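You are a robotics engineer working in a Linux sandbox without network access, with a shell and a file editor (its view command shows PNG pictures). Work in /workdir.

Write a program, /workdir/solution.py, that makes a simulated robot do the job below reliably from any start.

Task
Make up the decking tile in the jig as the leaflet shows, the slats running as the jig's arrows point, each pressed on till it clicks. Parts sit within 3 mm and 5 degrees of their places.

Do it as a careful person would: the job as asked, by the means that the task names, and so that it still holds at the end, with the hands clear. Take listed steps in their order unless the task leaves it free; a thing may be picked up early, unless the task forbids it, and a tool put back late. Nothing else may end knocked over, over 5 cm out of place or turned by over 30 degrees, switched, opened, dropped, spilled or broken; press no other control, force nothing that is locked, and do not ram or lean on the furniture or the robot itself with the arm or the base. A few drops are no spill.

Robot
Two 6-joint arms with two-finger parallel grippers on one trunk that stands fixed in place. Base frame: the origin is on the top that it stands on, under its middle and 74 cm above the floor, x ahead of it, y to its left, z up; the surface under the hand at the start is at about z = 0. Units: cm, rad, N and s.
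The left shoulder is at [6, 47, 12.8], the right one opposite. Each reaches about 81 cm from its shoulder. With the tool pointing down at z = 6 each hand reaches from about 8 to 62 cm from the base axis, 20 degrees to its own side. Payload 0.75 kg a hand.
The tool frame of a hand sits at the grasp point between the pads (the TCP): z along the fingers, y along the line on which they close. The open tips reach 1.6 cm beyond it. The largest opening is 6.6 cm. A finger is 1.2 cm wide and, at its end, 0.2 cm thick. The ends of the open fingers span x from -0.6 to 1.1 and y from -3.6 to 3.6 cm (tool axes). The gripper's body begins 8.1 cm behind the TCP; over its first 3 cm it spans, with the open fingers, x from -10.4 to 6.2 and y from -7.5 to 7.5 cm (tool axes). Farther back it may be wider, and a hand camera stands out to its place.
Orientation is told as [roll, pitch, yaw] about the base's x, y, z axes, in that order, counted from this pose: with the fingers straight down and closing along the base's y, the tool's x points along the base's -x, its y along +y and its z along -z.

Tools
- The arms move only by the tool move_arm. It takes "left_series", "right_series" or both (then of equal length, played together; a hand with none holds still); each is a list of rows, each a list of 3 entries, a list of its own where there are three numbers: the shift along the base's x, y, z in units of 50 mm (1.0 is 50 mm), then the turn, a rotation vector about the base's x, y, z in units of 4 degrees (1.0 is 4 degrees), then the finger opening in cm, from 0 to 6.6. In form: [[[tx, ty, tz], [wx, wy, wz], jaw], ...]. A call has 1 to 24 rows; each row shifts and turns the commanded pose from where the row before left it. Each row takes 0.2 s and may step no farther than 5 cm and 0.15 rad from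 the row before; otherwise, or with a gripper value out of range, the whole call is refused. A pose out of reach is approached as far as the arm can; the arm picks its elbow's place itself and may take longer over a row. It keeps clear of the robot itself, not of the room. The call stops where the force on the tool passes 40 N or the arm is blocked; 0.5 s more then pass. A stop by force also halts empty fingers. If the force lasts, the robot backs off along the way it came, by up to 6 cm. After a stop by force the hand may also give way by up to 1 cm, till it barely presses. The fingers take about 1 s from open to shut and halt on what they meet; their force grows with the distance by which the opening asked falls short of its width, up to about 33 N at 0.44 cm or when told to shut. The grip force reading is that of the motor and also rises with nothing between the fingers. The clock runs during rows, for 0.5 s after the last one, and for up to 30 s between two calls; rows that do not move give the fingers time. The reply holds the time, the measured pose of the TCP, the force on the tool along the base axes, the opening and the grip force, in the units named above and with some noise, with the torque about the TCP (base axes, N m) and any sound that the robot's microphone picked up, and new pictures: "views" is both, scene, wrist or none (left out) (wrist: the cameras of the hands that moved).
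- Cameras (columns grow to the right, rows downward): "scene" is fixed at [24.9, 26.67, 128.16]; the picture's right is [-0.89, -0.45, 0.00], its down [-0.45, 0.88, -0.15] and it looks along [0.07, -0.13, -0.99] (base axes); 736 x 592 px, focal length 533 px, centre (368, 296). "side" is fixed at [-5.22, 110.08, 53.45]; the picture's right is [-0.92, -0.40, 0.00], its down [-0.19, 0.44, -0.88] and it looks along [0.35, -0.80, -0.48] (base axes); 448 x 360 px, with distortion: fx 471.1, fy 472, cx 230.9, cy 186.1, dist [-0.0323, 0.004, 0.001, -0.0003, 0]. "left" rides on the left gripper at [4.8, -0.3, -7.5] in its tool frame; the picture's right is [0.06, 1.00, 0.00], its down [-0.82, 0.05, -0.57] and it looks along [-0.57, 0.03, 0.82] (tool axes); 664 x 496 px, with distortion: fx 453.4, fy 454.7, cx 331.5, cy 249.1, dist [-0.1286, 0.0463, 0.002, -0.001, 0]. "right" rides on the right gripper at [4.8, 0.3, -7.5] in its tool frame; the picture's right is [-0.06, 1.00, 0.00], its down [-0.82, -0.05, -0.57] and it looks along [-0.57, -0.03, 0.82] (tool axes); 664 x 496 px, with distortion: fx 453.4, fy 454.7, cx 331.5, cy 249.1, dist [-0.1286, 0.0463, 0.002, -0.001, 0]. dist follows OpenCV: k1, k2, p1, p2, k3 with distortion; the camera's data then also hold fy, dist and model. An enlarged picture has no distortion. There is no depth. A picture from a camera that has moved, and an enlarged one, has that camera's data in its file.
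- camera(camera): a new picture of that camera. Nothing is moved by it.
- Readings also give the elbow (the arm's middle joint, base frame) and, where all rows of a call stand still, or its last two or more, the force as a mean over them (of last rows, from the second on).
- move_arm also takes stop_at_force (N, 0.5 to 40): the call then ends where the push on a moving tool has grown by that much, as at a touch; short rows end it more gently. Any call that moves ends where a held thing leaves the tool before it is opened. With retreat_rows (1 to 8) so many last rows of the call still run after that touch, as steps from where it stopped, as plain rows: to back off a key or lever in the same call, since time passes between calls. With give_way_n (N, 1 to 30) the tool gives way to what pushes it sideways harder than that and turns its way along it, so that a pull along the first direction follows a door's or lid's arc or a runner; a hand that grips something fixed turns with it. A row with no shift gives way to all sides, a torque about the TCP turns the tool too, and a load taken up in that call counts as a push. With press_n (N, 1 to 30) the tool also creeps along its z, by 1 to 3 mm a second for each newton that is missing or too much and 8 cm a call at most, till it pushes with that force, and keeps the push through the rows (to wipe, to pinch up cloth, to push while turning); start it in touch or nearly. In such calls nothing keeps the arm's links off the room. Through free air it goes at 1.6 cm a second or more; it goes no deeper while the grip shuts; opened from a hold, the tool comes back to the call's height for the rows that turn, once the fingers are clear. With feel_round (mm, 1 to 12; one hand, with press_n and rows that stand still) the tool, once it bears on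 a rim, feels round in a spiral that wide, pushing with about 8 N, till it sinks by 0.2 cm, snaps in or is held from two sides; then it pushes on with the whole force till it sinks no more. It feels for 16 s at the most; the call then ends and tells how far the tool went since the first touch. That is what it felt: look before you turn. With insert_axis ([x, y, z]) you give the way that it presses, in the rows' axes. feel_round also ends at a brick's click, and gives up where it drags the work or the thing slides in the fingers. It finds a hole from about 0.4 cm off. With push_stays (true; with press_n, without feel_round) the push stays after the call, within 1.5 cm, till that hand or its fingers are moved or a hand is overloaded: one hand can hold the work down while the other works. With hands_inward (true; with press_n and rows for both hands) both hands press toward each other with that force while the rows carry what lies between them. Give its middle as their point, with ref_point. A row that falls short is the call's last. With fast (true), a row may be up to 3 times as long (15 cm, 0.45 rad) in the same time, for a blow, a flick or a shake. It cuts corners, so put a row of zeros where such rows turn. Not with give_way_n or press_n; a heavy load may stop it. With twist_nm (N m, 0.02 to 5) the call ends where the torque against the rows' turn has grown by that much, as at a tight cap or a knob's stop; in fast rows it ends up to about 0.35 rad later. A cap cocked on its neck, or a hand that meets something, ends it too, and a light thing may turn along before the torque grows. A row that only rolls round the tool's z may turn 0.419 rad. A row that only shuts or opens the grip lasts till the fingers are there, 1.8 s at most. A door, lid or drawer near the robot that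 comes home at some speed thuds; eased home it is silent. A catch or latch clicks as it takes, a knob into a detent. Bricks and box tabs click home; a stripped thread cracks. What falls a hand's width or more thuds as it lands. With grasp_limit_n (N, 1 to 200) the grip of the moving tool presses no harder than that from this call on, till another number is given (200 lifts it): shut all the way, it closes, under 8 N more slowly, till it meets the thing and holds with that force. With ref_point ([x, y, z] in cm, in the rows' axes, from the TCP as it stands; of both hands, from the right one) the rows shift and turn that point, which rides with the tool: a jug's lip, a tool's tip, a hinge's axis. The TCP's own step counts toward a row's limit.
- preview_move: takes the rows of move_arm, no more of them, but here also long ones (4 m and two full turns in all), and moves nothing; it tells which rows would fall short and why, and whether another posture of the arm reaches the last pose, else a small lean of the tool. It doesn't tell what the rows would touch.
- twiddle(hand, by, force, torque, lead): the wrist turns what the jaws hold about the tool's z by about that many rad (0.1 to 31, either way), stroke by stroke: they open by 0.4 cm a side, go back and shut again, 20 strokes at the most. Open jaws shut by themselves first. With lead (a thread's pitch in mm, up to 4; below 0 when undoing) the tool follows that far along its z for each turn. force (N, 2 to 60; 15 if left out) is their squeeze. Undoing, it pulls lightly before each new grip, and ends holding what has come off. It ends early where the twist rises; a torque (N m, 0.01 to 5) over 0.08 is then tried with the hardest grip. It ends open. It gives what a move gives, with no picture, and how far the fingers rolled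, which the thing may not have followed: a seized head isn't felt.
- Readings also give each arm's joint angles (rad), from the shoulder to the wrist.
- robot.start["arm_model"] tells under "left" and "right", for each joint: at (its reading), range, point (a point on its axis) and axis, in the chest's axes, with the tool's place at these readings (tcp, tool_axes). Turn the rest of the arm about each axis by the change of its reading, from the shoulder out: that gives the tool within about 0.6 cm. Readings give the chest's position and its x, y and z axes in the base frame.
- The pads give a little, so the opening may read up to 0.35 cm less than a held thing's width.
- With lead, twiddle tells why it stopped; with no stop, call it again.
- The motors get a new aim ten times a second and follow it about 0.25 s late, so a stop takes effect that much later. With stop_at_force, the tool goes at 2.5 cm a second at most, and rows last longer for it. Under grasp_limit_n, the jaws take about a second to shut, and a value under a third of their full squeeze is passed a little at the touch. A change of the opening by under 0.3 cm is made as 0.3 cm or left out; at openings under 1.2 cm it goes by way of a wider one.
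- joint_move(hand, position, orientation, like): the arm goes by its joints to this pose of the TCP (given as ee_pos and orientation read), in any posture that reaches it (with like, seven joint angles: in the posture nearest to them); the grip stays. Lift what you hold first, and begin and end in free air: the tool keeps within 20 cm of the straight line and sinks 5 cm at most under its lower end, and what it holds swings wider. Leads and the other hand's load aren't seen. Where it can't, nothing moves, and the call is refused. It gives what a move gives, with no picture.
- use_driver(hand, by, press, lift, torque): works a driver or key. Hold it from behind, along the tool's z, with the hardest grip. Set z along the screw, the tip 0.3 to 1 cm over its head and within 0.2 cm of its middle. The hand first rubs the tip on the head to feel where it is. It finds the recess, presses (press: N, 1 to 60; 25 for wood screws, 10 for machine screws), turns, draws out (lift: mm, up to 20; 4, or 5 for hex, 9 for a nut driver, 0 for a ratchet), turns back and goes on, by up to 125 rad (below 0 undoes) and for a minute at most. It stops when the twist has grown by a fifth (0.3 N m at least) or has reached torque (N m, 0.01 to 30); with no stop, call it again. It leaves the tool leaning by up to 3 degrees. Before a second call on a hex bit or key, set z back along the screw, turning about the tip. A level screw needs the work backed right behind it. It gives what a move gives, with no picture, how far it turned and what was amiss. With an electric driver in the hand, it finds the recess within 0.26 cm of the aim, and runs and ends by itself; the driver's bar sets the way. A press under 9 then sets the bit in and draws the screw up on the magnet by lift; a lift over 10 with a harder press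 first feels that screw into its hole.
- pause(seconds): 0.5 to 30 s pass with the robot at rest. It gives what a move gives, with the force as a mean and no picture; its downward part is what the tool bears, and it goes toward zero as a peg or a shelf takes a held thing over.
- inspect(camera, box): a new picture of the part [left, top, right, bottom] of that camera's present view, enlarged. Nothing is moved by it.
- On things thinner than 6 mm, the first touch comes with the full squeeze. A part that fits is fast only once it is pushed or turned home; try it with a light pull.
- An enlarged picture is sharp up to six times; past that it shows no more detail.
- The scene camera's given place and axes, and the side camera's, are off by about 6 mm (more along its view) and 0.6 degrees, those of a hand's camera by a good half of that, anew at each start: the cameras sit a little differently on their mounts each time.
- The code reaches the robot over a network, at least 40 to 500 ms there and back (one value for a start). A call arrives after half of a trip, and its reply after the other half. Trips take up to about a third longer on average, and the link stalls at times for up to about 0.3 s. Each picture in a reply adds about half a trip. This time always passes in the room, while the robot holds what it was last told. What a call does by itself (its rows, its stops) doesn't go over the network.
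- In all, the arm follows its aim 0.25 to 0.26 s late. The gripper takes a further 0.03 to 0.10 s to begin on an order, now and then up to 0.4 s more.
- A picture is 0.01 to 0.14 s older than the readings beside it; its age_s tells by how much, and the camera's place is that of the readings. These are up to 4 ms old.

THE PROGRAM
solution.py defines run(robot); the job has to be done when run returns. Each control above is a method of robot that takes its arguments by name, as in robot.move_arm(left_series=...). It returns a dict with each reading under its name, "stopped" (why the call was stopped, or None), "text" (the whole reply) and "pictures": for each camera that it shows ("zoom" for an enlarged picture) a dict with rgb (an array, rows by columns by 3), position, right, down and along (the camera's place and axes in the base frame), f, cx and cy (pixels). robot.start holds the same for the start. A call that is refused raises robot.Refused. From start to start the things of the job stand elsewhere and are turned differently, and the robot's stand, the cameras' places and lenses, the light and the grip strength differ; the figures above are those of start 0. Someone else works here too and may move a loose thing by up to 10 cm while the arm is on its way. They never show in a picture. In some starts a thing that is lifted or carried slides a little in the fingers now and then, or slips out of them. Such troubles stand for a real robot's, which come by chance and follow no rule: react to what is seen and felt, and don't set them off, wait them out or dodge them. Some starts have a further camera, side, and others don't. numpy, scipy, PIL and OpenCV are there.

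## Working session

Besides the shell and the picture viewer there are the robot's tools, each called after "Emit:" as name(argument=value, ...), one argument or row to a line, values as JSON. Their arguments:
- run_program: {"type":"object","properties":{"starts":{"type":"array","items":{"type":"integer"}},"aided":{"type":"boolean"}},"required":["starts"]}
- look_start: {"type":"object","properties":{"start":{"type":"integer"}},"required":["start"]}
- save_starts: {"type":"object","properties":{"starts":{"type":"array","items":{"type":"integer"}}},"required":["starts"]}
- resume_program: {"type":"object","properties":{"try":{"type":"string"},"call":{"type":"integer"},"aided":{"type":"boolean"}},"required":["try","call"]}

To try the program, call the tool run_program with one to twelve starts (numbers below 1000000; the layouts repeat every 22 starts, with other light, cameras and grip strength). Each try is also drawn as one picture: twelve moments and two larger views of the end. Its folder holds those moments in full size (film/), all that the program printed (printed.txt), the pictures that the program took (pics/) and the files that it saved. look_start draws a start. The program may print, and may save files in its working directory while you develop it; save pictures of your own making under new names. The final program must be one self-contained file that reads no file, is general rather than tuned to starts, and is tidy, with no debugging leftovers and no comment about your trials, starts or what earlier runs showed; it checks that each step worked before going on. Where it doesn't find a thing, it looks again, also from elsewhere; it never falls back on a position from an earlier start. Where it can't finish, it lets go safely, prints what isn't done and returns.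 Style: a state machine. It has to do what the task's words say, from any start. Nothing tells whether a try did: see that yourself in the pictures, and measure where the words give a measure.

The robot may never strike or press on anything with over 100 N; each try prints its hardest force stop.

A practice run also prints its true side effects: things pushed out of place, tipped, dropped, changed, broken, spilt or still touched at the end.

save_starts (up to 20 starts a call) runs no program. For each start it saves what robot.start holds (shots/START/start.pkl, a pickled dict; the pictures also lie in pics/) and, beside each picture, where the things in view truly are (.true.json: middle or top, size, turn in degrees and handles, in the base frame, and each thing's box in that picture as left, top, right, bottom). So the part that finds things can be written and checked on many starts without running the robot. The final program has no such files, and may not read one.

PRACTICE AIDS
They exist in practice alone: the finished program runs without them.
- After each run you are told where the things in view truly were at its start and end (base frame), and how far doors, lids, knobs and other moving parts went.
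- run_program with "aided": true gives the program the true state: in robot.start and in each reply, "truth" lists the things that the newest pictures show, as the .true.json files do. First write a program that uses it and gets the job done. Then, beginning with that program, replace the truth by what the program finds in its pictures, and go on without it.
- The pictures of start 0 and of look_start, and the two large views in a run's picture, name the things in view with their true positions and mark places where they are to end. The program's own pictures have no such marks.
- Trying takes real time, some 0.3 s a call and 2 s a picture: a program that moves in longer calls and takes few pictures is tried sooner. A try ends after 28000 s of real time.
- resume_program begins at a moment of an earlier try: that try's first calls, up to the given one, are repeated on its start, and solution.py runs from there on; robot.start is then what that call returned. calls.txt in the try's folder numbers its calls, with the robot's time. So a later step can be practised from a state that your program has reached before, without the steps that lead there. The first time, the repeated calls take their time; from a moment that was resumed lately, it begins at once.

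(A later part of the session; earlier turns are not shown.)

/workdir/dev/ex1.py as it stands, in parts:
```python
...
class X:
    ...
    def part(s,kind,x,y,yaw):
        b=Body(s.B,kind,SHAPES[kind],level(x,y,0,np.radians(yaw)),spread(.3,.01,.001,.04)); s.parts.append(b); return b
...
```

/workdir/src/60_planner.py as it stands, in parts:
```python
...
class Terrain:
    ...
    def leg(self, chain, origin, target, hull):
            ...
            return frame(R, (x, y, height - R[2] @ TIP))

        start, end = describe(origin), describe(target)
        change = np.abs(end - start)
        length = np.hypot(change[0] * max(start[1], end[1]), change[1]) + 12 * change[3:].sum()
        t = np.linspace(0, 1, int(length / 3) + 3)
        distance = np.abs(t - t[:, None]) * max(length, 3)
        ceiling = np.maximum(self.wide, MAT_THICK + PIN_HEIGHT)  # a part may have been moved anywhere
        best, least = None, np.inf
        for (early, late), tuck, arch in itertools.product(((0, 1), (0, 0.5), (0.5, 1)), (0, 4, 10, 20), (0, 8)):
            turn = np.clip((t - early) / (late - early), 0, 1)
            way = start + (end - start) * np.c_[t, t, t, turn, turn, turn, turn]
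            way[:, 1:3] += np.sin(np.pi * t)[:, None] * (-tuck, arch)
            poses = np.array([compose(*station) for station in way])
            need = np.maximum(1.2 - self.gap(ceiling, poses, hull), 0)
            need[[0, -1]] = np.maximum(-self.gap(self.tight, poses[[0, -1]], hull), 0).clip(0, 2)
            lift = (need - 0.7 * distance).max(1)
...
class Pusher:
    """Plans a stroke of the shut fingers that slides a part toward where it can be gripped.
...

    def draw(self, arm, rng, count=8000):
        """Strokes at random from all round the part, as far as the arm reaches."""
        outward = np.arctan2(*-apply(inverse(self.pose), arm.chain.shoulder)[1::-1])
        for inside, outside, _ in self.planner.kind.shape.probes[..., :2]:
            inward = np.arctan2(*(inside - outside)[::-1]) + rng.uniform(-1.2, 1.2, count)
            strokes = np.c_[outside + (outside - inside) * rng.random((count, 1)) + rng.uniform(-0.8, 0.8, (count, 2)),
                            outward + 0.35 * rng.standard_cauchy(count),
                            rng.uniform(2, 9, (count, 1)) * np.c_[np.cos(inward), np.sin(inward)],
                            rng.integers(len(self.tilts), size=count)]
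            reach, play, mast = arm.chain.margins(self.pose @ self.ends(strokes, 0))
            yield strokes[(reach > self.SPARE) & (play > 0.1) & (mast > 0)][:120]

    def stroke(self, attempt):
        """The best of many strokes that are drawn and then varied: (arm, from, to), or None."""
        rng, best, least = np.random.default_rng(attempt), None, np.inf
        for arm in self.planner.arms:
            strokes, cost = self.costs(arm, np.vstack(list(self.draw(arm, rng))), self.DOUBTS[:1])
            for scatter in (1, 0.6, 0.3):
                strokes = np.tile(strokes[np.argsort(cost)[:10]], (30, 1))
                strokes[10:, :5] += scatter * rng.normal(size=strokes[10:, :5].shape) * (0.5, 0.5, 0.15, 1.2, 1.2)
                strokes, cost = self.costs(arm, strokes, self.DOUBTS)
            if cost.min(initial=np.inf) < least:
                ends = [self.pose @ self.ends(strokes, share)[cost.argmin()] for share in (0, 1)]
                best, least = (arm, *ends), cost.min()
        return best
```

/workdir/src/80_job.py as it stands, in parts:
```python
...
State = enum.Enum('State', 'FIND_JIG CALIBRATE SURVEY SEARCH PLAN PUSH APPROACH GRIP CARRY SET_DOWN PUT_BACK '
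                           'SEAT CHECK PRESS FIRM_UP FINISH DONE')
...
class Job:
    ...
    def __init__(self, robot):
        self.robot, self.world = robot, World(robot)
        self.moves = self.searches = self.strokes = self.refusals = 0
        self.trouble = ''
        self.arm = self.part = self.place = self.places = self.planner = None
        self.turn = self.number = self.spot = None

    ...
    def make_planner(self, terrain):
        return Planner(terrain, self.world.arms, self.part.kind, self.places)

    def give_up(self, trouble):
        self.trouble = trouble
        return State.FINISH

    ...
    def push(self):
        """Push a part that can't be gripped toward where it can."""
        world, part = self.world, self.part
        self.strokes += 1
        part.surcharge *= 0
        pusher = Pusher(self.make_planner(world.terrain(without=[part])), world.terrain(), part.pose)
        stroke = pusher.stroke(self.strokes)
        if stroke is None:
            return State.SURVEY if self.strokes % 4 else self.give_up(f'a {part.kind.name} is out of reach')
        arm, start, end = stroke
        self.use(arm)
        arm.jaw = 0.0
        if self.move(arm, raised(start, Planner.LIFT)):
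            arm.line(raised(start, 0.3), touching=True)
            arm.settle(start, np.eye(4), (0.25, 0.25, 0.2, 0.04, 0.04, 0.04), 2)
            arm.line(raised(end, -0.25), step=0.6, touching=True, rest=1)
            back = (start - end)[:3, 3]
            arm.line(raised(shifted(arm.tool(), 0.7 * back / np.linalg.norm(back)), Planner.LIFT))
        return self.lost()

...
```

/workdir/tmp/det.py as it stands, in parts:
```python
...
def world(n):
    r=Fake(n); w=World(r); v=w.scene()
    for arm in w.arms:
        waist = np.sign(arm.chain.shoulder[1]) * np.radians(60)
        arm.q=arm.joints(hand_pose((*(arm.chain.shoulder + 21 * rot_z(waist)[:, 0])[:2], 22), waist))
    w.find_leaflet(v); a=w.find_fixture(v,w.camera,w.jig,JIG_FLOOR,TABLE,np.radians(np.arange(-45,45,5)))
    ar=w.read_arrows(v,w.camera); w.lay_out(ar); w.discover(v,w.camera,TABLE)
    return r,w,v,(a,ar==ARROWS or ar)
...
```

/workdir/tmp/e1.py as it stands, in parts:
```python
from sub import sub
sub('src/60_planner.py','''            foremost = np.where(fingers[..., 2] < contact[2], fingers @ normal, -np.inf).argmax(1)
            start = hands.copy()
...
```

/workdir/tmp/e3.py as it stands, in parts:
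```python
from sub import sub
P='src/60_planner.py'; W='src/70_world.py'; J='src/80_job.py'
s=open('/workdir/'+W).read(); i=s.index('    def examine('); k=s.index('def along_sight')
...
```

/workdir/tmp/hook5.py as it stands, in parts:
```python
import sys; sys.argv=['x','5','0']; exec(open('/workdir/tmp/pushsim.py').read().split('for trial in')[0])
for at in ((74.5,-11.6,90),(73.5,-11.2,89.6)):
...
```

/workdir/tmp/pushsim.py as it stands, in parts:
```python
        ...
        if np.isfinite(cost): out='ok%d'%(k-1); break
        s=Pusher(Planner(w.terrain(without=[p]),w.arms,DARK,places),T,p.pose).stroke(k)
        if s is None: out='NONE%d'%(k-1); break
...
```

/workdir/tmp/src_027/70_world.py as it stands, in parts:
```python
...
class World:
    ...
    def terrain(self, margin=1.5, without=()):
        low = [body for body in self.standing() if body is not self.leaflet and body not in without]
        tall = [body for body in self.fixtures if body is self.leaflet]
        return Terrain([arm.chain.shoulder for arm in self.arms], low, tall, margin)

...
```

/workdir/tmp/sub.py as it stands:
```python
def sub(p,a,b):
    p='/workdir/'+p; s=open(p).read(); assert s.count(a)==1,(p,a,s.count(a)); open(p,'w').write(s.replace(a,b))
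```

```bash
cd /workdir; for s in 5 27 49 71 93 115; do echo; grep -E ">> (push|grip|State.SET)|#[0-9]+ [a-z]+ [a-z]+ |LOST|Error" runs/031_start$s/log.txt | grep -v " ov" | cut -c1-170; done
```

```text
  >> push [75.6 -15 0 109.2 0] right pitch -56 yaw 19 from [79 -21.6 1.7] to [73.2 -17.5 1.7]
  >> push [74 -11.8 0 95.5 0] right pitch -58 yaw 15 from [77.3 -16.3 1.7] to [74.1 -17.9 1.7]
  >> push [72.4 -12.6 0 87.3 0] right pitch -56 yaw 40 from [75.2 -15 1.7] to [65.7 -15.7 1.7]
  >> grip pitch -38 [-1.5 0 1.1]
  >> State.SET_DOWN [1.3 0.2 -0.1 0.5 0.9 0.3]

  >> push [75.8 -14.7 0 110 0] right pitch -58 yaw 11 from [78.9 -21 1.7] to [73.3 -17.8 1.7]
  >> push [73 -11.5 0 95.1 0] right pitch -56 yaw 17 from [76.2 -14.6 1.7] to [71.3 -16.3 1.7]
  >> push [70.6 -11.8 0 74.2 0] right pitch -56 yaw 42 from [73.7 -12 1.7] to [67.5 -13.6 1.6]
  >> grip pitch -38 [-1.5 0 1.1]
  >> State.SET_DOWN [1.1 -0.2 -1 -0.1 -0.4 -0.4]

  >> push [75.8 -14.9 0 109.5 0] right pitch -56 yaw 23 from [79 -21.3 1.7] to [74 -18.2 1.7]
  >> push [74.4 -11.6 0 92.8 0] right pitch -58 yaw 16 from [77.5 -16.7 1.7] to [72.5 -16.7 1.7]
  >> push [71.9 -11.6 0 72.3 0] right pitch -46 yaw 13 from [73.8 -15.9 1.4] to [64.7 -15 1.4]
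  >> grip pitch -38 [0 0 1.1]
  >> State.SET_DOWN [2.4 -0.2 0.6 -0.4 -0.1 -0.3]

  >> push [75.9 -14.9 0 110 0] right pitch -58 yaw 9 from [78.9 -21.3 1.7] to [73.8 -17.4 1.7]
  >> push [73 -11.9 0 106 0] right pitch -58 yaw 17 from [76.9 -15.2 1.7] to [72.9 -15.5 1.7]
  >> push [71.2 -11.8 0 92.3 0] right pitch -56 yaw 41 from [74.6 -12.5 1.6] to [66 -16.6 1.6]
  >> grip pitch -38 [-1.5 0 1.1]
  >> State.SET_DOWN [2.3 -0.3 2.8 -0.1 -0.6 -0.8]

  >> push [75.9 -14.9 0 109.7 0] right pitch -58 yaw 32 from [78.4 -21.6 1.7] to [73 -17.7 1.7]
  >> push [74.6 -11.6 0 94.4 0] NONE
  >> push [74.6 -11.6 0 94.3 0] NONE
  >> push [74.6 -11.6 0 94.3 0] right pitch -58 yaw 16 from [77.7 -17.1 1.7] to [73.6 -15.9 1.7]
  >> push [72.7 -11.2 0 82.5 0] right pitch -52 yaw 34 from [75.3 -14.4 1.6] to [68.4 -15.1 1.6]
  >> grip pitch -38 [-1.5 0 1.1]
  >> State.SET_DOWN [0.7 0 -4 0 0.2 0]

  >> push [75.7 -15.1 0 109.7 0] right pitch -56 yaw 17 from [79 -21.7 1.7] to [72.9 -18 1.7]
  >> push [73.8 -11.7 0 90.4 0] right pitch -56 yaw 17 from [77 -16 1.7] to [72.1 -17.3 1.7]
  >> push [71.4 -12.1 0 72.7 0] right pitch -56 yaw 43 from [74.1 -12.2 1.7] to [66 -15.5 1.7]
  >> grip pitch -38 [0 0 1.1]
  >> State.SET_DOWN [1.4 0 0.5 0.2 0.6 -0.3]
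```

```bash
cd /workdir/tmp; python - <<'E'
from sub import sub
sub('src/60_planner.py','count=8000','count=16000')
sub('src/80_job.py','''        self.strokes += 1
        part.surcharge *= 0
        pusher = Pusher(self.make_planner(world.terrain(without=[part])), world.terrain(), part.pose)
        stroke = pusher.stroke(self.strokes)
        if stroke is None:
            return State.SURVEY if self.strokes % 4 else self.give_up(f'a {part.kind.name} is out of reach')
''','''        part.surcharge *= 0
        pusher = Pusher(self.make_planner(world.terrain(without=[part])), world.terrain(), part.pose)
        stroke = pusher.stroke(np.random.default_rng(self.moves))
        self.stuck = 0 if stroke else self.stuck + 1
        if self.stuck:
            return State.SURVEY if self.stuck < 6 else self.give_up(f'a {part.kind.name} is out of reach')
''')
sub('src/80_job.py','self.searches = self.strokes = self.refusals','self.searches = self.stuck = self.refusals')
sub('src/60_planner.py','def stroke(self, attempt):','def stroke(self, rng):')
sub('src/60_planner.py','rng, best, least = np.random.default_rng(attempt), None, np.inf','best, least = None, np.inf')
sub('tmp/pushsim.py','.stroke(k)','.stroke(np.random.default_rng(k))')
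E
cd ..; python tmp/pushsim.py 5 1 v; dev/dev.sh "stop=lambda j,s: j.moves>=48, odd=24, drop=.4, roll=.5"; cat solution.py
```

```text
   [75.6 -15 110] pitch 58 yaw 35 [78.1 -21.1 1.7] [72.1 -17.4 1.7] 
   [73.8 -11.2 92.1] pitch 58 yaw 15 [76.7 -14.9 1.7] [69.8 -13.4 1.7] 
ok2 [68.8 -9.5 65.2] 4.8
5 ok2 15s
import sys; sys.path.insert(0,'/workdir/dev')
import hooks
def run(robot): hooks.run(robot, stop=lambda j,s: j.moves>=48, odd=24, drop=.4, roll=.5)
```

Emit:
run_program(
  starts=[44,45,50,52,55,58,60,62],
)

```text
start 44: the program ran to its end; ended at 1816 s after 621 calls; force stops 0; side effects: none; picture: runs/032_start44/film.png
truly, at the start (base frame, cm): corner joiner middle [36.5, 43.6, 0.9], turned -63.0 degrees; tile mat middle [34.1, 58.9, 1.1], turned 76.0 degrees; tile mat middle [16.4, 27.3, 1.1], turned -120.0 degrees; tile mat middle [41.3, 31.1, 1.1], turned 5.0 degrees; tile mat middle [60.2, 47.6, 1.1], turned 56.0 degrees; dark slat middle [25.5, -12.3, 0.9], turned -87.0 degrees; pale slat middle [5.0, -24.4, 0.9], turned -135.0 degrees; dark slat middle [41.1, -32.9, 0.9], turned 91.0 degrees; dark slat middle [68.3, -15.6, 0.9], turned 32.0 degrees; pale slat middle [51.8, -11.8, 0.9], turned -96.0 degrees; dark slat middle [24.0, -26.9, 0.9], turned -71.0 degrees; dark slat middle [33.1, -13.1, 0.9], turned 78.0 degrees; pale slat middle [44.4, -12.2, 0.9], turned -103.0 degrees; dark slat middle [10.1, -5.7, 0.9], turned 66.0 degrees; dark slat middle [71.7, -31.8, 0.9], turned -54.0 degrees; pale slat middle [17.8, 9.5, 0.9], turned 88.0 degrees
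truly, at the end (base frame, cm): corner joiner middle [37.5, 10.0, 1.8], turned -91.0 degrees; tile mat middle [31.3, 16.3, 2.5], turned 90.0 degrees; tile mat middle [31.2, 3.7, 2.5], turned 180.0 degrees; tile mat middle [43.8, 16.2, 2.5], turned 0.0 degrees; tile mat middle [43.6, 3.6, 2.5], turned 90.0 degrees; dark slat middle [27.2, 16.3, 3.8], turned -90.0 degrees; pale slat middle [43.8, 16.2, 3.8], turned 1.0 degrees; dark slat middle [39.5, 3.7, 3.8], turned -90.0 degrees; dark slat middle [43.8, 20.3, 3.8], turned 0.0 degrees; pale slat middle [43.6, 3.6, 3.8], turned -90.0 degrees; dark slat middle [31.2, -0.4, 3.8], turned 0.0 degrees; dark slat middle [31.2, 7.8, 3.8], turned 0.0 degrees; pale slat middle [31.2, 3.7, 3.8], turned 180.0 degrees; dark slat middle [47.7, 3.6, 3.8], turned 90.0 degrees; dark slat middle [43.8, 12.1, 3.8], turned 0.0 degrees; pale slat middle [31.3, 16.3, 3.8], turned 90.0 degrees
!! CARRY SURVEY 75
!! CARRY SURVEY 152
!! SET_DOWN SURVEY 166
!! SET_DOWN SURVEY 197
!! CARRY SURVEY 298
!! GRIP PLAN 309
!! CARRY SURVEY 337
!! CARRY SURVEY 373
!! APPROACH SURVEY 480
!! CARRY SURVEY 509
!! SET_DOWN SURVEY 527
!! CARRY SURVEY 561
!! CARRY SURVEY 595
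The tile is made up, and every slat has clicked.
moves 38 calls 621 real 3049

start 45: the program ran to its end; ended at 1853 s after 759 calls; force stops 1, the hardest at 40 N; side effects: none; picture: runs/032_start45/film.png
truly, at the start (base frame, cm): corner joiner middle [57.5, 32.7, 0.9], turned -170.0 degrees; tile mat middle [23.7, 54.9, 1.1], turned -56.0 degrees; tile mat middle [15.1, 29.5, 1.1], turned -140.0 degrees; tile mat middle [38.5, 33.4, 1.1], turned -76.0 degrees; tile mat middle [43.6, 49.0, 1.1], turned -91.0 degrees; dark slat middle [13.6, -2.8, 0.9], turned -114.0 degrees; pale slat middle [17.4, -19.5, 0.9], turned -118.0 degrees; dark slat middle [30.7, -28.3, 0.9], turned 58.0 degrees; dark slat middle [72.0, -33.1, 0.9], turned 91.0 degrees; pale slat middle [48.9, -10.5, 0.9], turned -101.0 degrees; dark slat middle [4.6, -25.6, 0.9], turned 53.0 degrees; dark slat middle [28.3, -12.8, 0.9], turned -104.0 degrees; pale slat middle [42.1, -11.9, 0.9], turned -93.0 degrees; dark slat middle [41.3, -33.6, 0.9], turned -111.0 degrees; dark slat middle [55.9, -27.5, 0.9], turned -79.0 degrees; pale slat middle [35.3, -13.8, 0.9], turned -87.0 degrees
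truly, at the end (base frame, cm): corner joiner middle [37.5, 9.9, 1.8], turned 180.0 degrees; tile mat middle [31.2, 3.7, 2.5], turned 0.0 degrees; tile mat middle [43.9, 16.0, 2.5], turned 180.0 degrees; tile mat middle [43.6, 3.6, 2.5], turned 90.0 degrees; tile mat middle [31.3, 16.2, 2.5], turned -90.0 degrees; dark slat middle [47.7, 3.6, 3.8], turned -90.0 degrees; pale slat middle [43.9, 16.0, 3.8], turned 180.0 degrees; dark slat middle [39.5, 3.6, 3.8], turned -90.0 degrees; dark slat middle [43.9, 20.1, 3.8], turned 180.0 degrees; pale slat middle [43.6, 3.6, 3.8], turned -90.0 degrees; dark slat middle [43.8, 11.9, 3.8], turned 0.0 degrees; dark slat middle [31.2, -0.4, 3.8], turned -180.0 degrees; pale slat middle [31.3, 16.2, 3.8], turned -90.0 degrees; dark slat middle [31.2, 7.8, 3.8], turned -180.0 degrees; dark slat middle [35.4, 16.3, 3.8], turned -89.0 degrees; pale slat middle [31.2, 3.7, 3.8], turned 0.0 degrees
!! CARRY SURVEY 76
!! APPROACH SURVEY 81
!! CHECK PLAN 121
!! CARRY SURVEY 132
!! CARRY SURVEY 146
!! CHECK PLAN 189
!! CHECK PLAN 228
!! APPROACH SURVEY 258
!! CARRY SURVEY 382
!! CARRY SURVEY 424
!! CHECK PLAN 442
!! CARRY SURVEY 488
!! APPROACH SURVEY 599
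!! APPROACH SURVEY 604
!! CARRY SURVEY 646
!! CARRY SURVEY 722
!! CHECK PLAN 738
The tile is made up, and every slat has clicked.
moves 41 calls 759 real 3435

start 50: the program ran to its end; ended at 1585 s after 654 calls; force stops 1, the hardest at 52 N; side effects: none; picture: runs/032_start50/film.png
truly, at the start (base frame, cm): corner joiner middle [64.2, 38.8, 0.9], turned 145.0 degrees; tile mat middle [27.0, 58.0, 1.1], turned 5.0 degrees; tile mat middle [15.0, 21.1, 1.1], turned 35.0 degrees; tile mat middle [49.3, 34.2, 1.1], turned -10.0 degrees; tile mat middle [55.1, 54.4, 1.1], turned 25.0 degrees; dark slat middle [14.3, -1.9, 0.9], turned 46.0 degrees; pale slat middle [33.8, -36.5, 0.9], turned 120.0 degrees; dark slat middle [65.7, -24.7, 0.9], turned 120.0 degrees; dark slat middle [55.6, -12.7, 0.9], turned -100.0 degrees; pale slat middle [48.9, -12.1, 0.9], turned -91.0 degrees; dark slat middle [23.1, -28.3, 0.9], turned -77.0 degrees; dark slat middle [11.9, -19.6, 0.9], turned 54.0 degrees; pale slat middle [42.0, -14.4, 0.9], turned -103.0 degrees; dark slat middle [42.7, -32.4, 0.9], turned -89.0 degrees; dark slat middle [49.6, -45.1, 0.9], turned 8.0 degrees; pale slat middle [26.4, -12.1, 0.9], turned 105.0 degrees
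truly, at the end (base frame, cm): corner joiner middle [37.4, 10.0, 1.8], turned -90.0 degrees; tile mat middle [43.8, 16.3, 2.5], turned 0.0 degrees; tile mat middle [43.6, 3.9, 2.5], turned -90.0 degrees; tile mat middle [31.1, 3.7, 2.5], turned 0.0 degrees; tile mat middle [31.2, 16.2, 2.5], turned 89.0 degrees; dark slat middle [31.2, 7.8, 3.8], turned 0.0 degrees; pale slat middle [43.8, 16.3, 3.8], turned -180.0 degrees; dark slat middle [47.7, 3.9, 3.8], turned 90.0 degrees; dark slat middle [43.8, 20.4, 3.8], turned 180.0 degrees; pale slat middle [31.1, 3.7, 3.8], turned 180.0 degrees; dark slat middle [27.1, 16.3, 3.8], turned -91.0 degrees; dark slat middle [35.3, 16.2, 3.8], turned -91.0 degrees; pale slat middle [31.2, 16.2, 3.8], turned 89.0 degrees; dark slat middle [31.1, -0.4, 3.8], turned 0.0 degrees; dark slat middle [43.8, 12.2, 3.8], turned 0.0 degrees; pale slat middle [43.6, 3.9, 3.8], turned 90.0 degrees
!! CARRY SURVEY 43
!! GRIP PLAN 54
!! GRIP SURVEY 59
!! CARRY SURVEY 245
!! SET_DOWN SURVEY 260
!! SET_DOWN SURVEY 281
!! CARRY SURVEY 317
!! CARRY SURVEY 358
!! CARRY SURVEY 420
!! CARRY SURVEY 457
!! CARRY SURVEY 488
!! CARRY SURVEY 541
The tile is made up, and every slat has clicked.
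moves 35 calls 654 real 2743

start 52: the program ran to its end; ended at 1658 s after 666 calls; force stops 0; side effects: none; picture: runs/032_start52/film.png
truly, at the start (base frame, cm): corner joiner middle [50.7, 39.4, 0.9], turned -54.0 degrees; tile mat middle [26.8, 53.7, 1.1], turned 177.0 degrees; tile mat middle [13.4, 26.6, 1.1], turned -109.0 degrees; tile mat middle [38.2, 30.6, 1.1], turned 86.0 degrees; tile mat middle [56.3, 53.2, 1.1], turned -112.0 degrees; dark slat middle [17.7, -11.5, 0.9], turned 51.0 degrees; pale slat middle [29.0, -25.4, 0.9], turned -91.0 degrees; dark slat middle [39.4, -27.3, 0.9], turned -115.0 degrees; dark slat middle [55.5, -13.5, 0.9], turned -92.0 degrees; pale slat middle [63.6, -18.9, 0.9], turned 120.0 degrees; dark slat middle [17.7, -27.5, 0.9], turned -151.0 degrees; dark slat middle [13.2, 7.1, 0.9], turned 154.0 degrees; pale slat middle [45.3, -12.3, 0.9], turned 156.0 degrees; dark slat middle [36.1, -42.5, 0.9], turned -32.0 degrees; dark slat middle [65.1, -33.9, 0.9], turned -25.0 degrees; pale slat middle [30.5, -7.9, 0.9], turned 2.0 degrees
truly, at the end (base frame, cm): corner joiner middle [37.6, 10.0, 1.8], turned -89.0 degrees; tile mat middle [43.9, 16.3, 2.5], turned -180.0 degrees; tile mat middle [43.7, 3.7, 2.5], turned 90.0 degrees; tile mat middle [31.3, 16.2, 2.5], turned 90.0 degrees; tile mat middle [31.3, 3.6, 2.5], turned -180.0 degrees; dark slat middle [27.2, 16.2, 3.8], turned 90.0 degrees; pale slat middle [43.7, 3.7, 3.8], turned -90.0 degrees; dark slat middle [35.4, 16.2, 3.8], turned -90.0 degrees; dark slat middle [55.5, -13.5, 0.9], turned -92.0 degrees; pale slat middle [31.3, 16.2, 3.8], turned 90.0 degrees; dark slat middle [31.3, -0.5, 3.8], turned -180.0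 degrees; dark slat middle [31.3, 7.7, 3.8], turned -180.0 degrees; pale slat middle [43.9, 16.3, 3.8], turned 180.0 degrees; dark slat middle [39.6, 3.7, 3.8], turned 90.0 degrees; dark slat middle [65.1, -33.9, 0.9], turned -25.0 degrees; pale slat middle [31.3, 3.6, 3.8], turned 0.0 degrees
!! CARRY SURVEY 39
!! CARRY SURVEY 68
!! CARRY SURVEY 125
!! CARRY SURVEY 161
!! CARRY SURVEY 196
!! GRIP PLAN 210
!! GRIP PLAN 222
!! GRIP PLAN 231
!! GRIP PLAN 244
!! APPROACH SURVEY 249
!! GRIP PLAN 261
!! GRIP PLAN 269
!! GRIP PLAN 277
!! CARRY SURVEY 301
!! CARRY SURVEY 315
!! CARRY SURVEY 450
!! CARRY SURVEY 560
!! SET_DOWN SURVEY 594
!! CARRY SURVEY 645
moves 48 calls 666 real 2750

start 55: the program ran to its end; ended at 1820 s after 603 calls; force stops 1, the hardest at 40 N; side effects: none; picture: runs/032_start55/film.png
truly, at the start (base frame, cm): corner joiner middle [42.2, 45.4, 0.9], turned 15.0 degrees; tile mat middle [25.0, 40.9, 1.1], turned 87.0 degrees; tile mat middle [21.2, 20.7, 1.1], turned -95.0 degrees; tile mat middle [36.1, 25.7, 1.1], turned -89.0 degrees; tile mat middle [69.1, 26.1, 1.1], turned 24.0 degrees; dark slat middle [5.7, -24.6, 0.9], turned 123.0 degrees; pale slat middle [20.6, -34.6, 0.9], turned -112.0 degrees; dark slat middle [31.6, -36.4, 0.9], turned -66.0 degrees; dark slat middle [51.8, -22.6, 0.9], turned 129.0 degrees; pale slat middle [55.2, 13.0, 0.9], turned -83.0 degrees; dark slat middle [21.4, -20.3, 0.9], turned -51.0 degrees; dark slat middle [13.8, -5.4, 0.9], turned -76.0 degrees; pale slat middle [41.7, -23.7, 0.9], turned -92.0 degrees; dark slat middle [41.8, -40.7, 0.9], turned -81.0 degrees; dark slat middle [63.8, -44.4, 0.9], turned -179.0 degrees; pale slat middle [34.0, -21.1, 0.9],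 turned 79.0 degrees
truly, at the end (base frame, cm): corner joiner middle [37.5, 0.0, 1.8], turned 91.0 degrees; tile mat middle [31.2, -6.4, 2.5], turned 180.0 degrees; tile mat middle [43.7, 6.4, 2.5], turned 180.0 degrees; tile mat middle [31.2, 6.1, 2.5], turned -90.0 degrees; tile mat middle [43.6, -6.3, 2.5], turned 90.0 degrees; dark slat middle [47.7, -6.4, 3.8], turned 90.0 degrees; pale slat middle [31.2, 6.1, 3.8], turned 90.0 degrees; dark slat middle [39.5, -6.3, 3.8], turned -90.0 degrees; dark slat middle [27.1, 6.1, 3.8], turned -90.0 degrees; pale slat middle [43.7, 6.4, 3.8], turned 0.0 degrees; dark slat middle [31.2, -10.5, 3.8], turned 0.0 degrees; dark slat middle [43.7, 10.5, 3.8], turned -180.0 degrees; pale slat middle [43.6, -6.3, 3.8], turned 90.0 degrees; dark slat middle [31.2, -2.3, 3.8], turned 0.0 degrees; dark slat middle [43.7, 2.3, 3.8], turned -180.0 degrees; pale slat middle [31.2, -6.4, 3.8], turned 0.0 degrees
!! APPROACH SURVEY 52
!! CARRY SURVEY 66
!! CARRY SURVEY 101
!! CARRY SURVEY 134
!! CARRY SURVEY 228
!! CARRY SURVEY 280
!! CARRY SURVEY 305
!! CARRY SURVEY 338
!! SET_DOWN SURVEY 355
!! CARRY SURVEY 422
!! CARRY SURVEY 463
!! CARRY SURVEY 479
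!! SET_DOWN SURVEY 499
The tile is made up, and every slat has clicked.
moves 35 calls 603 real 2977

start 58: the program ran to its end; ended at 1645 s after 627 calls; force stops 1, the hardest at 40 N; side effects: none; picture: runs/032_start58/film.png
truly, at the start (base frame, cm): corner joiner middle [58.9, 24.0, 0.9], turned 50.0 degrees; tile mat middle [16.3, 31.6, 1.1], turned 55.0 degrees; tile mat middle [16.0, 12.8, 1.1], turned -64.0 degrees; tile mat middle [49.3, 10.1, 1.1], turned 178.0 degrees; tile mat middle [37.6, 26.7, 1.1], turned 70.0 degrees; dark slat middle [12.6, -13.9, 0.9], turned -39.0 degrees; pale slat middle [29.5, -46.2, 0.9], turned -166.0 degrees; dark slat middle [39.0, -59.5, 0.9], turned -115.0 degrees; dark slat middle [64.3, -36.0, 0.9], turned 8.0 degrees; pale slat middle [53.2, -32.6, 0.9], turned -86.0 degrees; dark slat middle [19.8, -58.1, 0.9], turned -37.0 degrees; dark slat middle [21.0, -29.9, 0.9], turned -74.0 degrees; pale slat middle [42.9, -31.1, 0.9], turned -88.0 degrees; dark slat middle [51.5, -49.0, 0.9], turned -177.0 degrees; dark slat middle [67.9, -47.0, 0.9], turned -106.0 degrees; pale slat middle [29.3, -34.6, 0.9], turned -82.0 degrees
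truly, at the end (base frame, cm): corner joiner middle [37.6, -10.0, 1.8], turned -90.0 degrees; tile mat middle [43.8, -16.3, 2.5], turned 90.0 degrees; tile mat middle [31.4, -16.2, 2.5], turned 0.0 degrees; tile mat middle [43.8, -3.8, 2.5], turned 180.0 degrees; tile mat middle [31.2, -3.7, 2.5], turned -90.0 degrees; dark slat middle [27.1, -3.7, 3.8], turned -90.0 degrees; pale slat middle [43.8, -3.8, 3.8], turned 0.0 degrees; dark slat middle [47.9, -16.3, 3.8], turned -90.0 degrees; dark slat middle [43.8, 0.3, 3.8], turned 0.0 degrees; pale slat middle [43.8, -16.3, 3.8], turned -90.0 degrees; dark slat middle [43.7, -7.9, 3.8], turned 180.0 degrees; dark slat middle [39.7, -16.3, 3.8], turned -90.0 degrees; pale slat middle [31.2, -3.7, 3.8], turned -90.0 degrees; dark slat middle [31.4, -20.3, 3.8], turned -180.0 degrees; dark slat middle [31.4, -12.1, 3.8], turned -180.0 degrees; pale slat middle [31.4, -16.2, 3.8], turned 0.0 degrees
!! SURVEY SEARCH 61
!! CARRY SURVEY 78
!! APPROACH SURVEY 85
!! CARRY SURVEY 99
!! APPROACH SURVEY 267
!! SURVEY SEARCH 291
!! CARRY SURVEY 307
!! APPROACH SURVEY 322
!! CARRY SURVEY 337
!! CARRY SURVEY 372
!! APPROACH SURVEY 377
!! CHECK PLAN 392
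!! GRIP PLAN 400
!! GRIP PLAN 407
!! APPROACH SURVEY 433
!! SURVEY SEARCH 436
!! CARRY SURVEY 474
!! APPROACH SURVEY 480
!! SET_DOWN SURVEY 500
!! CARRY SURVEY 571
!! SET_DOWN SURVEY 605
The tile is made up, and every slat has clicked.
moves 42 calls 627 real 2845

start 60: the program ran to its end; ended at 1208 s after 497 calls; force stops 0; side effects: none; picture: runs/032_start60/film.png
truly, at the start (base frame, cm): corner joiner middle [56.5, 32.4, 0.9], turned -51.0 degrees; tile mat middle [27.8, 43.7, 1.1], turned -4.0 degrees; tile mat middle [13.2, 21.2, 1.1], turned -13.0 degrees; tile mat middle [37.2, 27.1, 1.1], turned -62.0 degrees; tile mat middle [47.3, 46.1, 1.1], turned -174.0 degrees; dark slat middle [12.6, -13.0, 0.9], turned 86.0 degrees; pale slat middle [26.7, -39.4, 0.9], turned -107.0 degrees; dark slat middle [35.8, -38.8, 0.9], turned -89.0 degrees; dark slat middle [60.0, -37.3, 0.9], turned 160.0 degrees; pale slat middle [52.8, -24.7, 0.9], turned 55.0 degrees; dark slat middle [24.3, -26.7, 0.9], turned 31.0 degrees; dark slat middle [18.0, 5.2, 0.9], turned 78.0 degrees; pale slat middle [41.6, -24.8, 0.9], turned -86.0 degrees; dark slat middle [42.3, -38.7, 0.9], turned -92.0 degrees; dark slat middle [59.0, -47.8, 0.9], turned -16.0 degrees; pale slat middle [35.2, -21.1, 0.9], turned -83.0 degrees
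truly, at the end (base frame, cm): corner joiner middle [37.5, -0.1, 1.8], turned -90.0 degrees; tile mat middle [43.8, 6.1, 2.5], turned 180.0 degrees; tile mat middle [43.6, -6.4, 2.5], turned 90.0 degrees; tile mat middle [31.2, -6.3, 2.5], turned -180.0 degrees; tile mat middle [31.1, 6.1, 2.5], turned 90.0 degrees; dark slat middle [43.8, 10.2, 3.8], turned -180.0 degrees; pale slat middle [43.8, 6.1, 3.8], turned 0.0 degrees; dark slat middle [35.2, 6.1, 3.8], turned 90.0 degrees; dark slat middle [47.7, -6.4, 3.8], turned -90.0 degrees; pale slat middle [43.6, -6.4, 3.8], turned 90.0 degrees; dark slat middle [31.2, -10.4, 3.8], turned 0.0 degrees; dark slat middle [27.0, 6.1, 3.8], turned 90.0 degrees; pale slat middle [31.2, -6.3, 3.8], turned 0.0 degrees; dark slat middle [43.8, 2.0, 3.8], turned 0.0 degrees; dark slat middle [31.2, -2.2, 3.8], turned 0.0 degrees; pale slat middle [31.1, 6.1, 3.8], turned 90.0 degrees
!! CARRY SURVEY 58
!! CARRY SURVEY 133
!! CARRY SURVEY 255
!! CARRY SURVEY 434
The tile is made up, and every slat has clicked.
moves 23 calls 497 real 2068

start 62: the program ran to its end; ended at 1543 s after 587 calls; force stops 0; side effects: none; picture: runs/032_start62/film.png
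truly, at the start (base frame, cm): corner joiner middle [61.9, 27.8, 0.9], turned 71.0 degrees; tile mat middle [25.8, 40.5, 1.1], turned -171.0 degrees; tile mat middle [20.1, 14.4, 1.1], turned 15.0 degrees; tile mat middle [39.8, 16.5, 1.1], turned -93.0 degrees; tile mat middle [50.7, 43.3, 1.1], turned 179.0 degrees; dark slat middle [2.9, -27.4, 0.9], turned 68.0 degrees; pale slat middle [29.8, -41.2, 0.9], turned 95.0 degrees; dark slat middle [36.8, -42.5, 0.9], turned -87.0 degrees; dark slat middle [55.3, -24.4, 0.9], turned -88.0 degrees; pale slat middle [48.6, -26.8, 0.9], turned -91.0 degrees; dark slat middle [23.9, -54.6, 0.9], turned -150.0 degrees; dark slat middle [15.6, -3.0, 0.9], turned -86.0 degrees; pale slat middle [42.2, -28.0, 0.9], turned -89.0 degrees; dark slat middle [70.6, -41.8, 0.9], turned -78.0 degrees; dark slat middle [57.6, -46.9, 0.9], turned -59.0 degrees; pale slat middle [16.9, -18.0, 0.9], turned 117.0 degrees
truly, at the end (base frame, cm): corner joiner middle [37.6, -5.0, 1.8], turned 0.0 degrees; tile mat middle [43.7, 1.3, 2.5], turned -180.0 degrees; tile mat middle [31.3, -11.3, 2.5], turned -1.0 degrees; tile mat middle [43.8, -11.4, 2.5], turned -90.0 degrees; tile mat middle [31.3, 1.3, 2.5], turned 90.0 degrees; dark slat middle [43.7, 5.4, 3.8], turned -180.0 degrees; pale slat middle [43.7, 1.3, 3.8], turned 0.0 degrees; dark slat middle [31.4, -7.2, 3.8], turned -1.0 degrees; dark slat middle [35.4, 1.3, 3.8], turned -90.0 degrees; pale slat middle [31.3, 1.3, 3.8], turned 90.0 degrees; dark slat middle [47.9, -11.4, 3.8], turned 90.0 degrees; dark slat middle [27.2, 1.3, 3.8], turned -90.0 degrees; pale slat middle [43.8, -11.4, 3.8], turned -90.0 degrees; dark slat middle [43.7, -2.8, 3.8], turned 0.0 degrees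; dark slat middle [31.2, -15.4, 3.8], turned -1.0 degrees; pale slat middle [31.3, -11.3, 3.8], turned 179.0 degrees
!! CARRY SURVEY 82
!! CARRY SURVEY 156
!! CARRY SURVEY 223
!! SET_DOWN SURVEY 239
!! CARRY SURVEY 302
!! CARRY SURVEY 381
!! CARRY SURVEY 559
The tile is made up, and every slat has clicked.
moves 29 calls 587 real 2604
```

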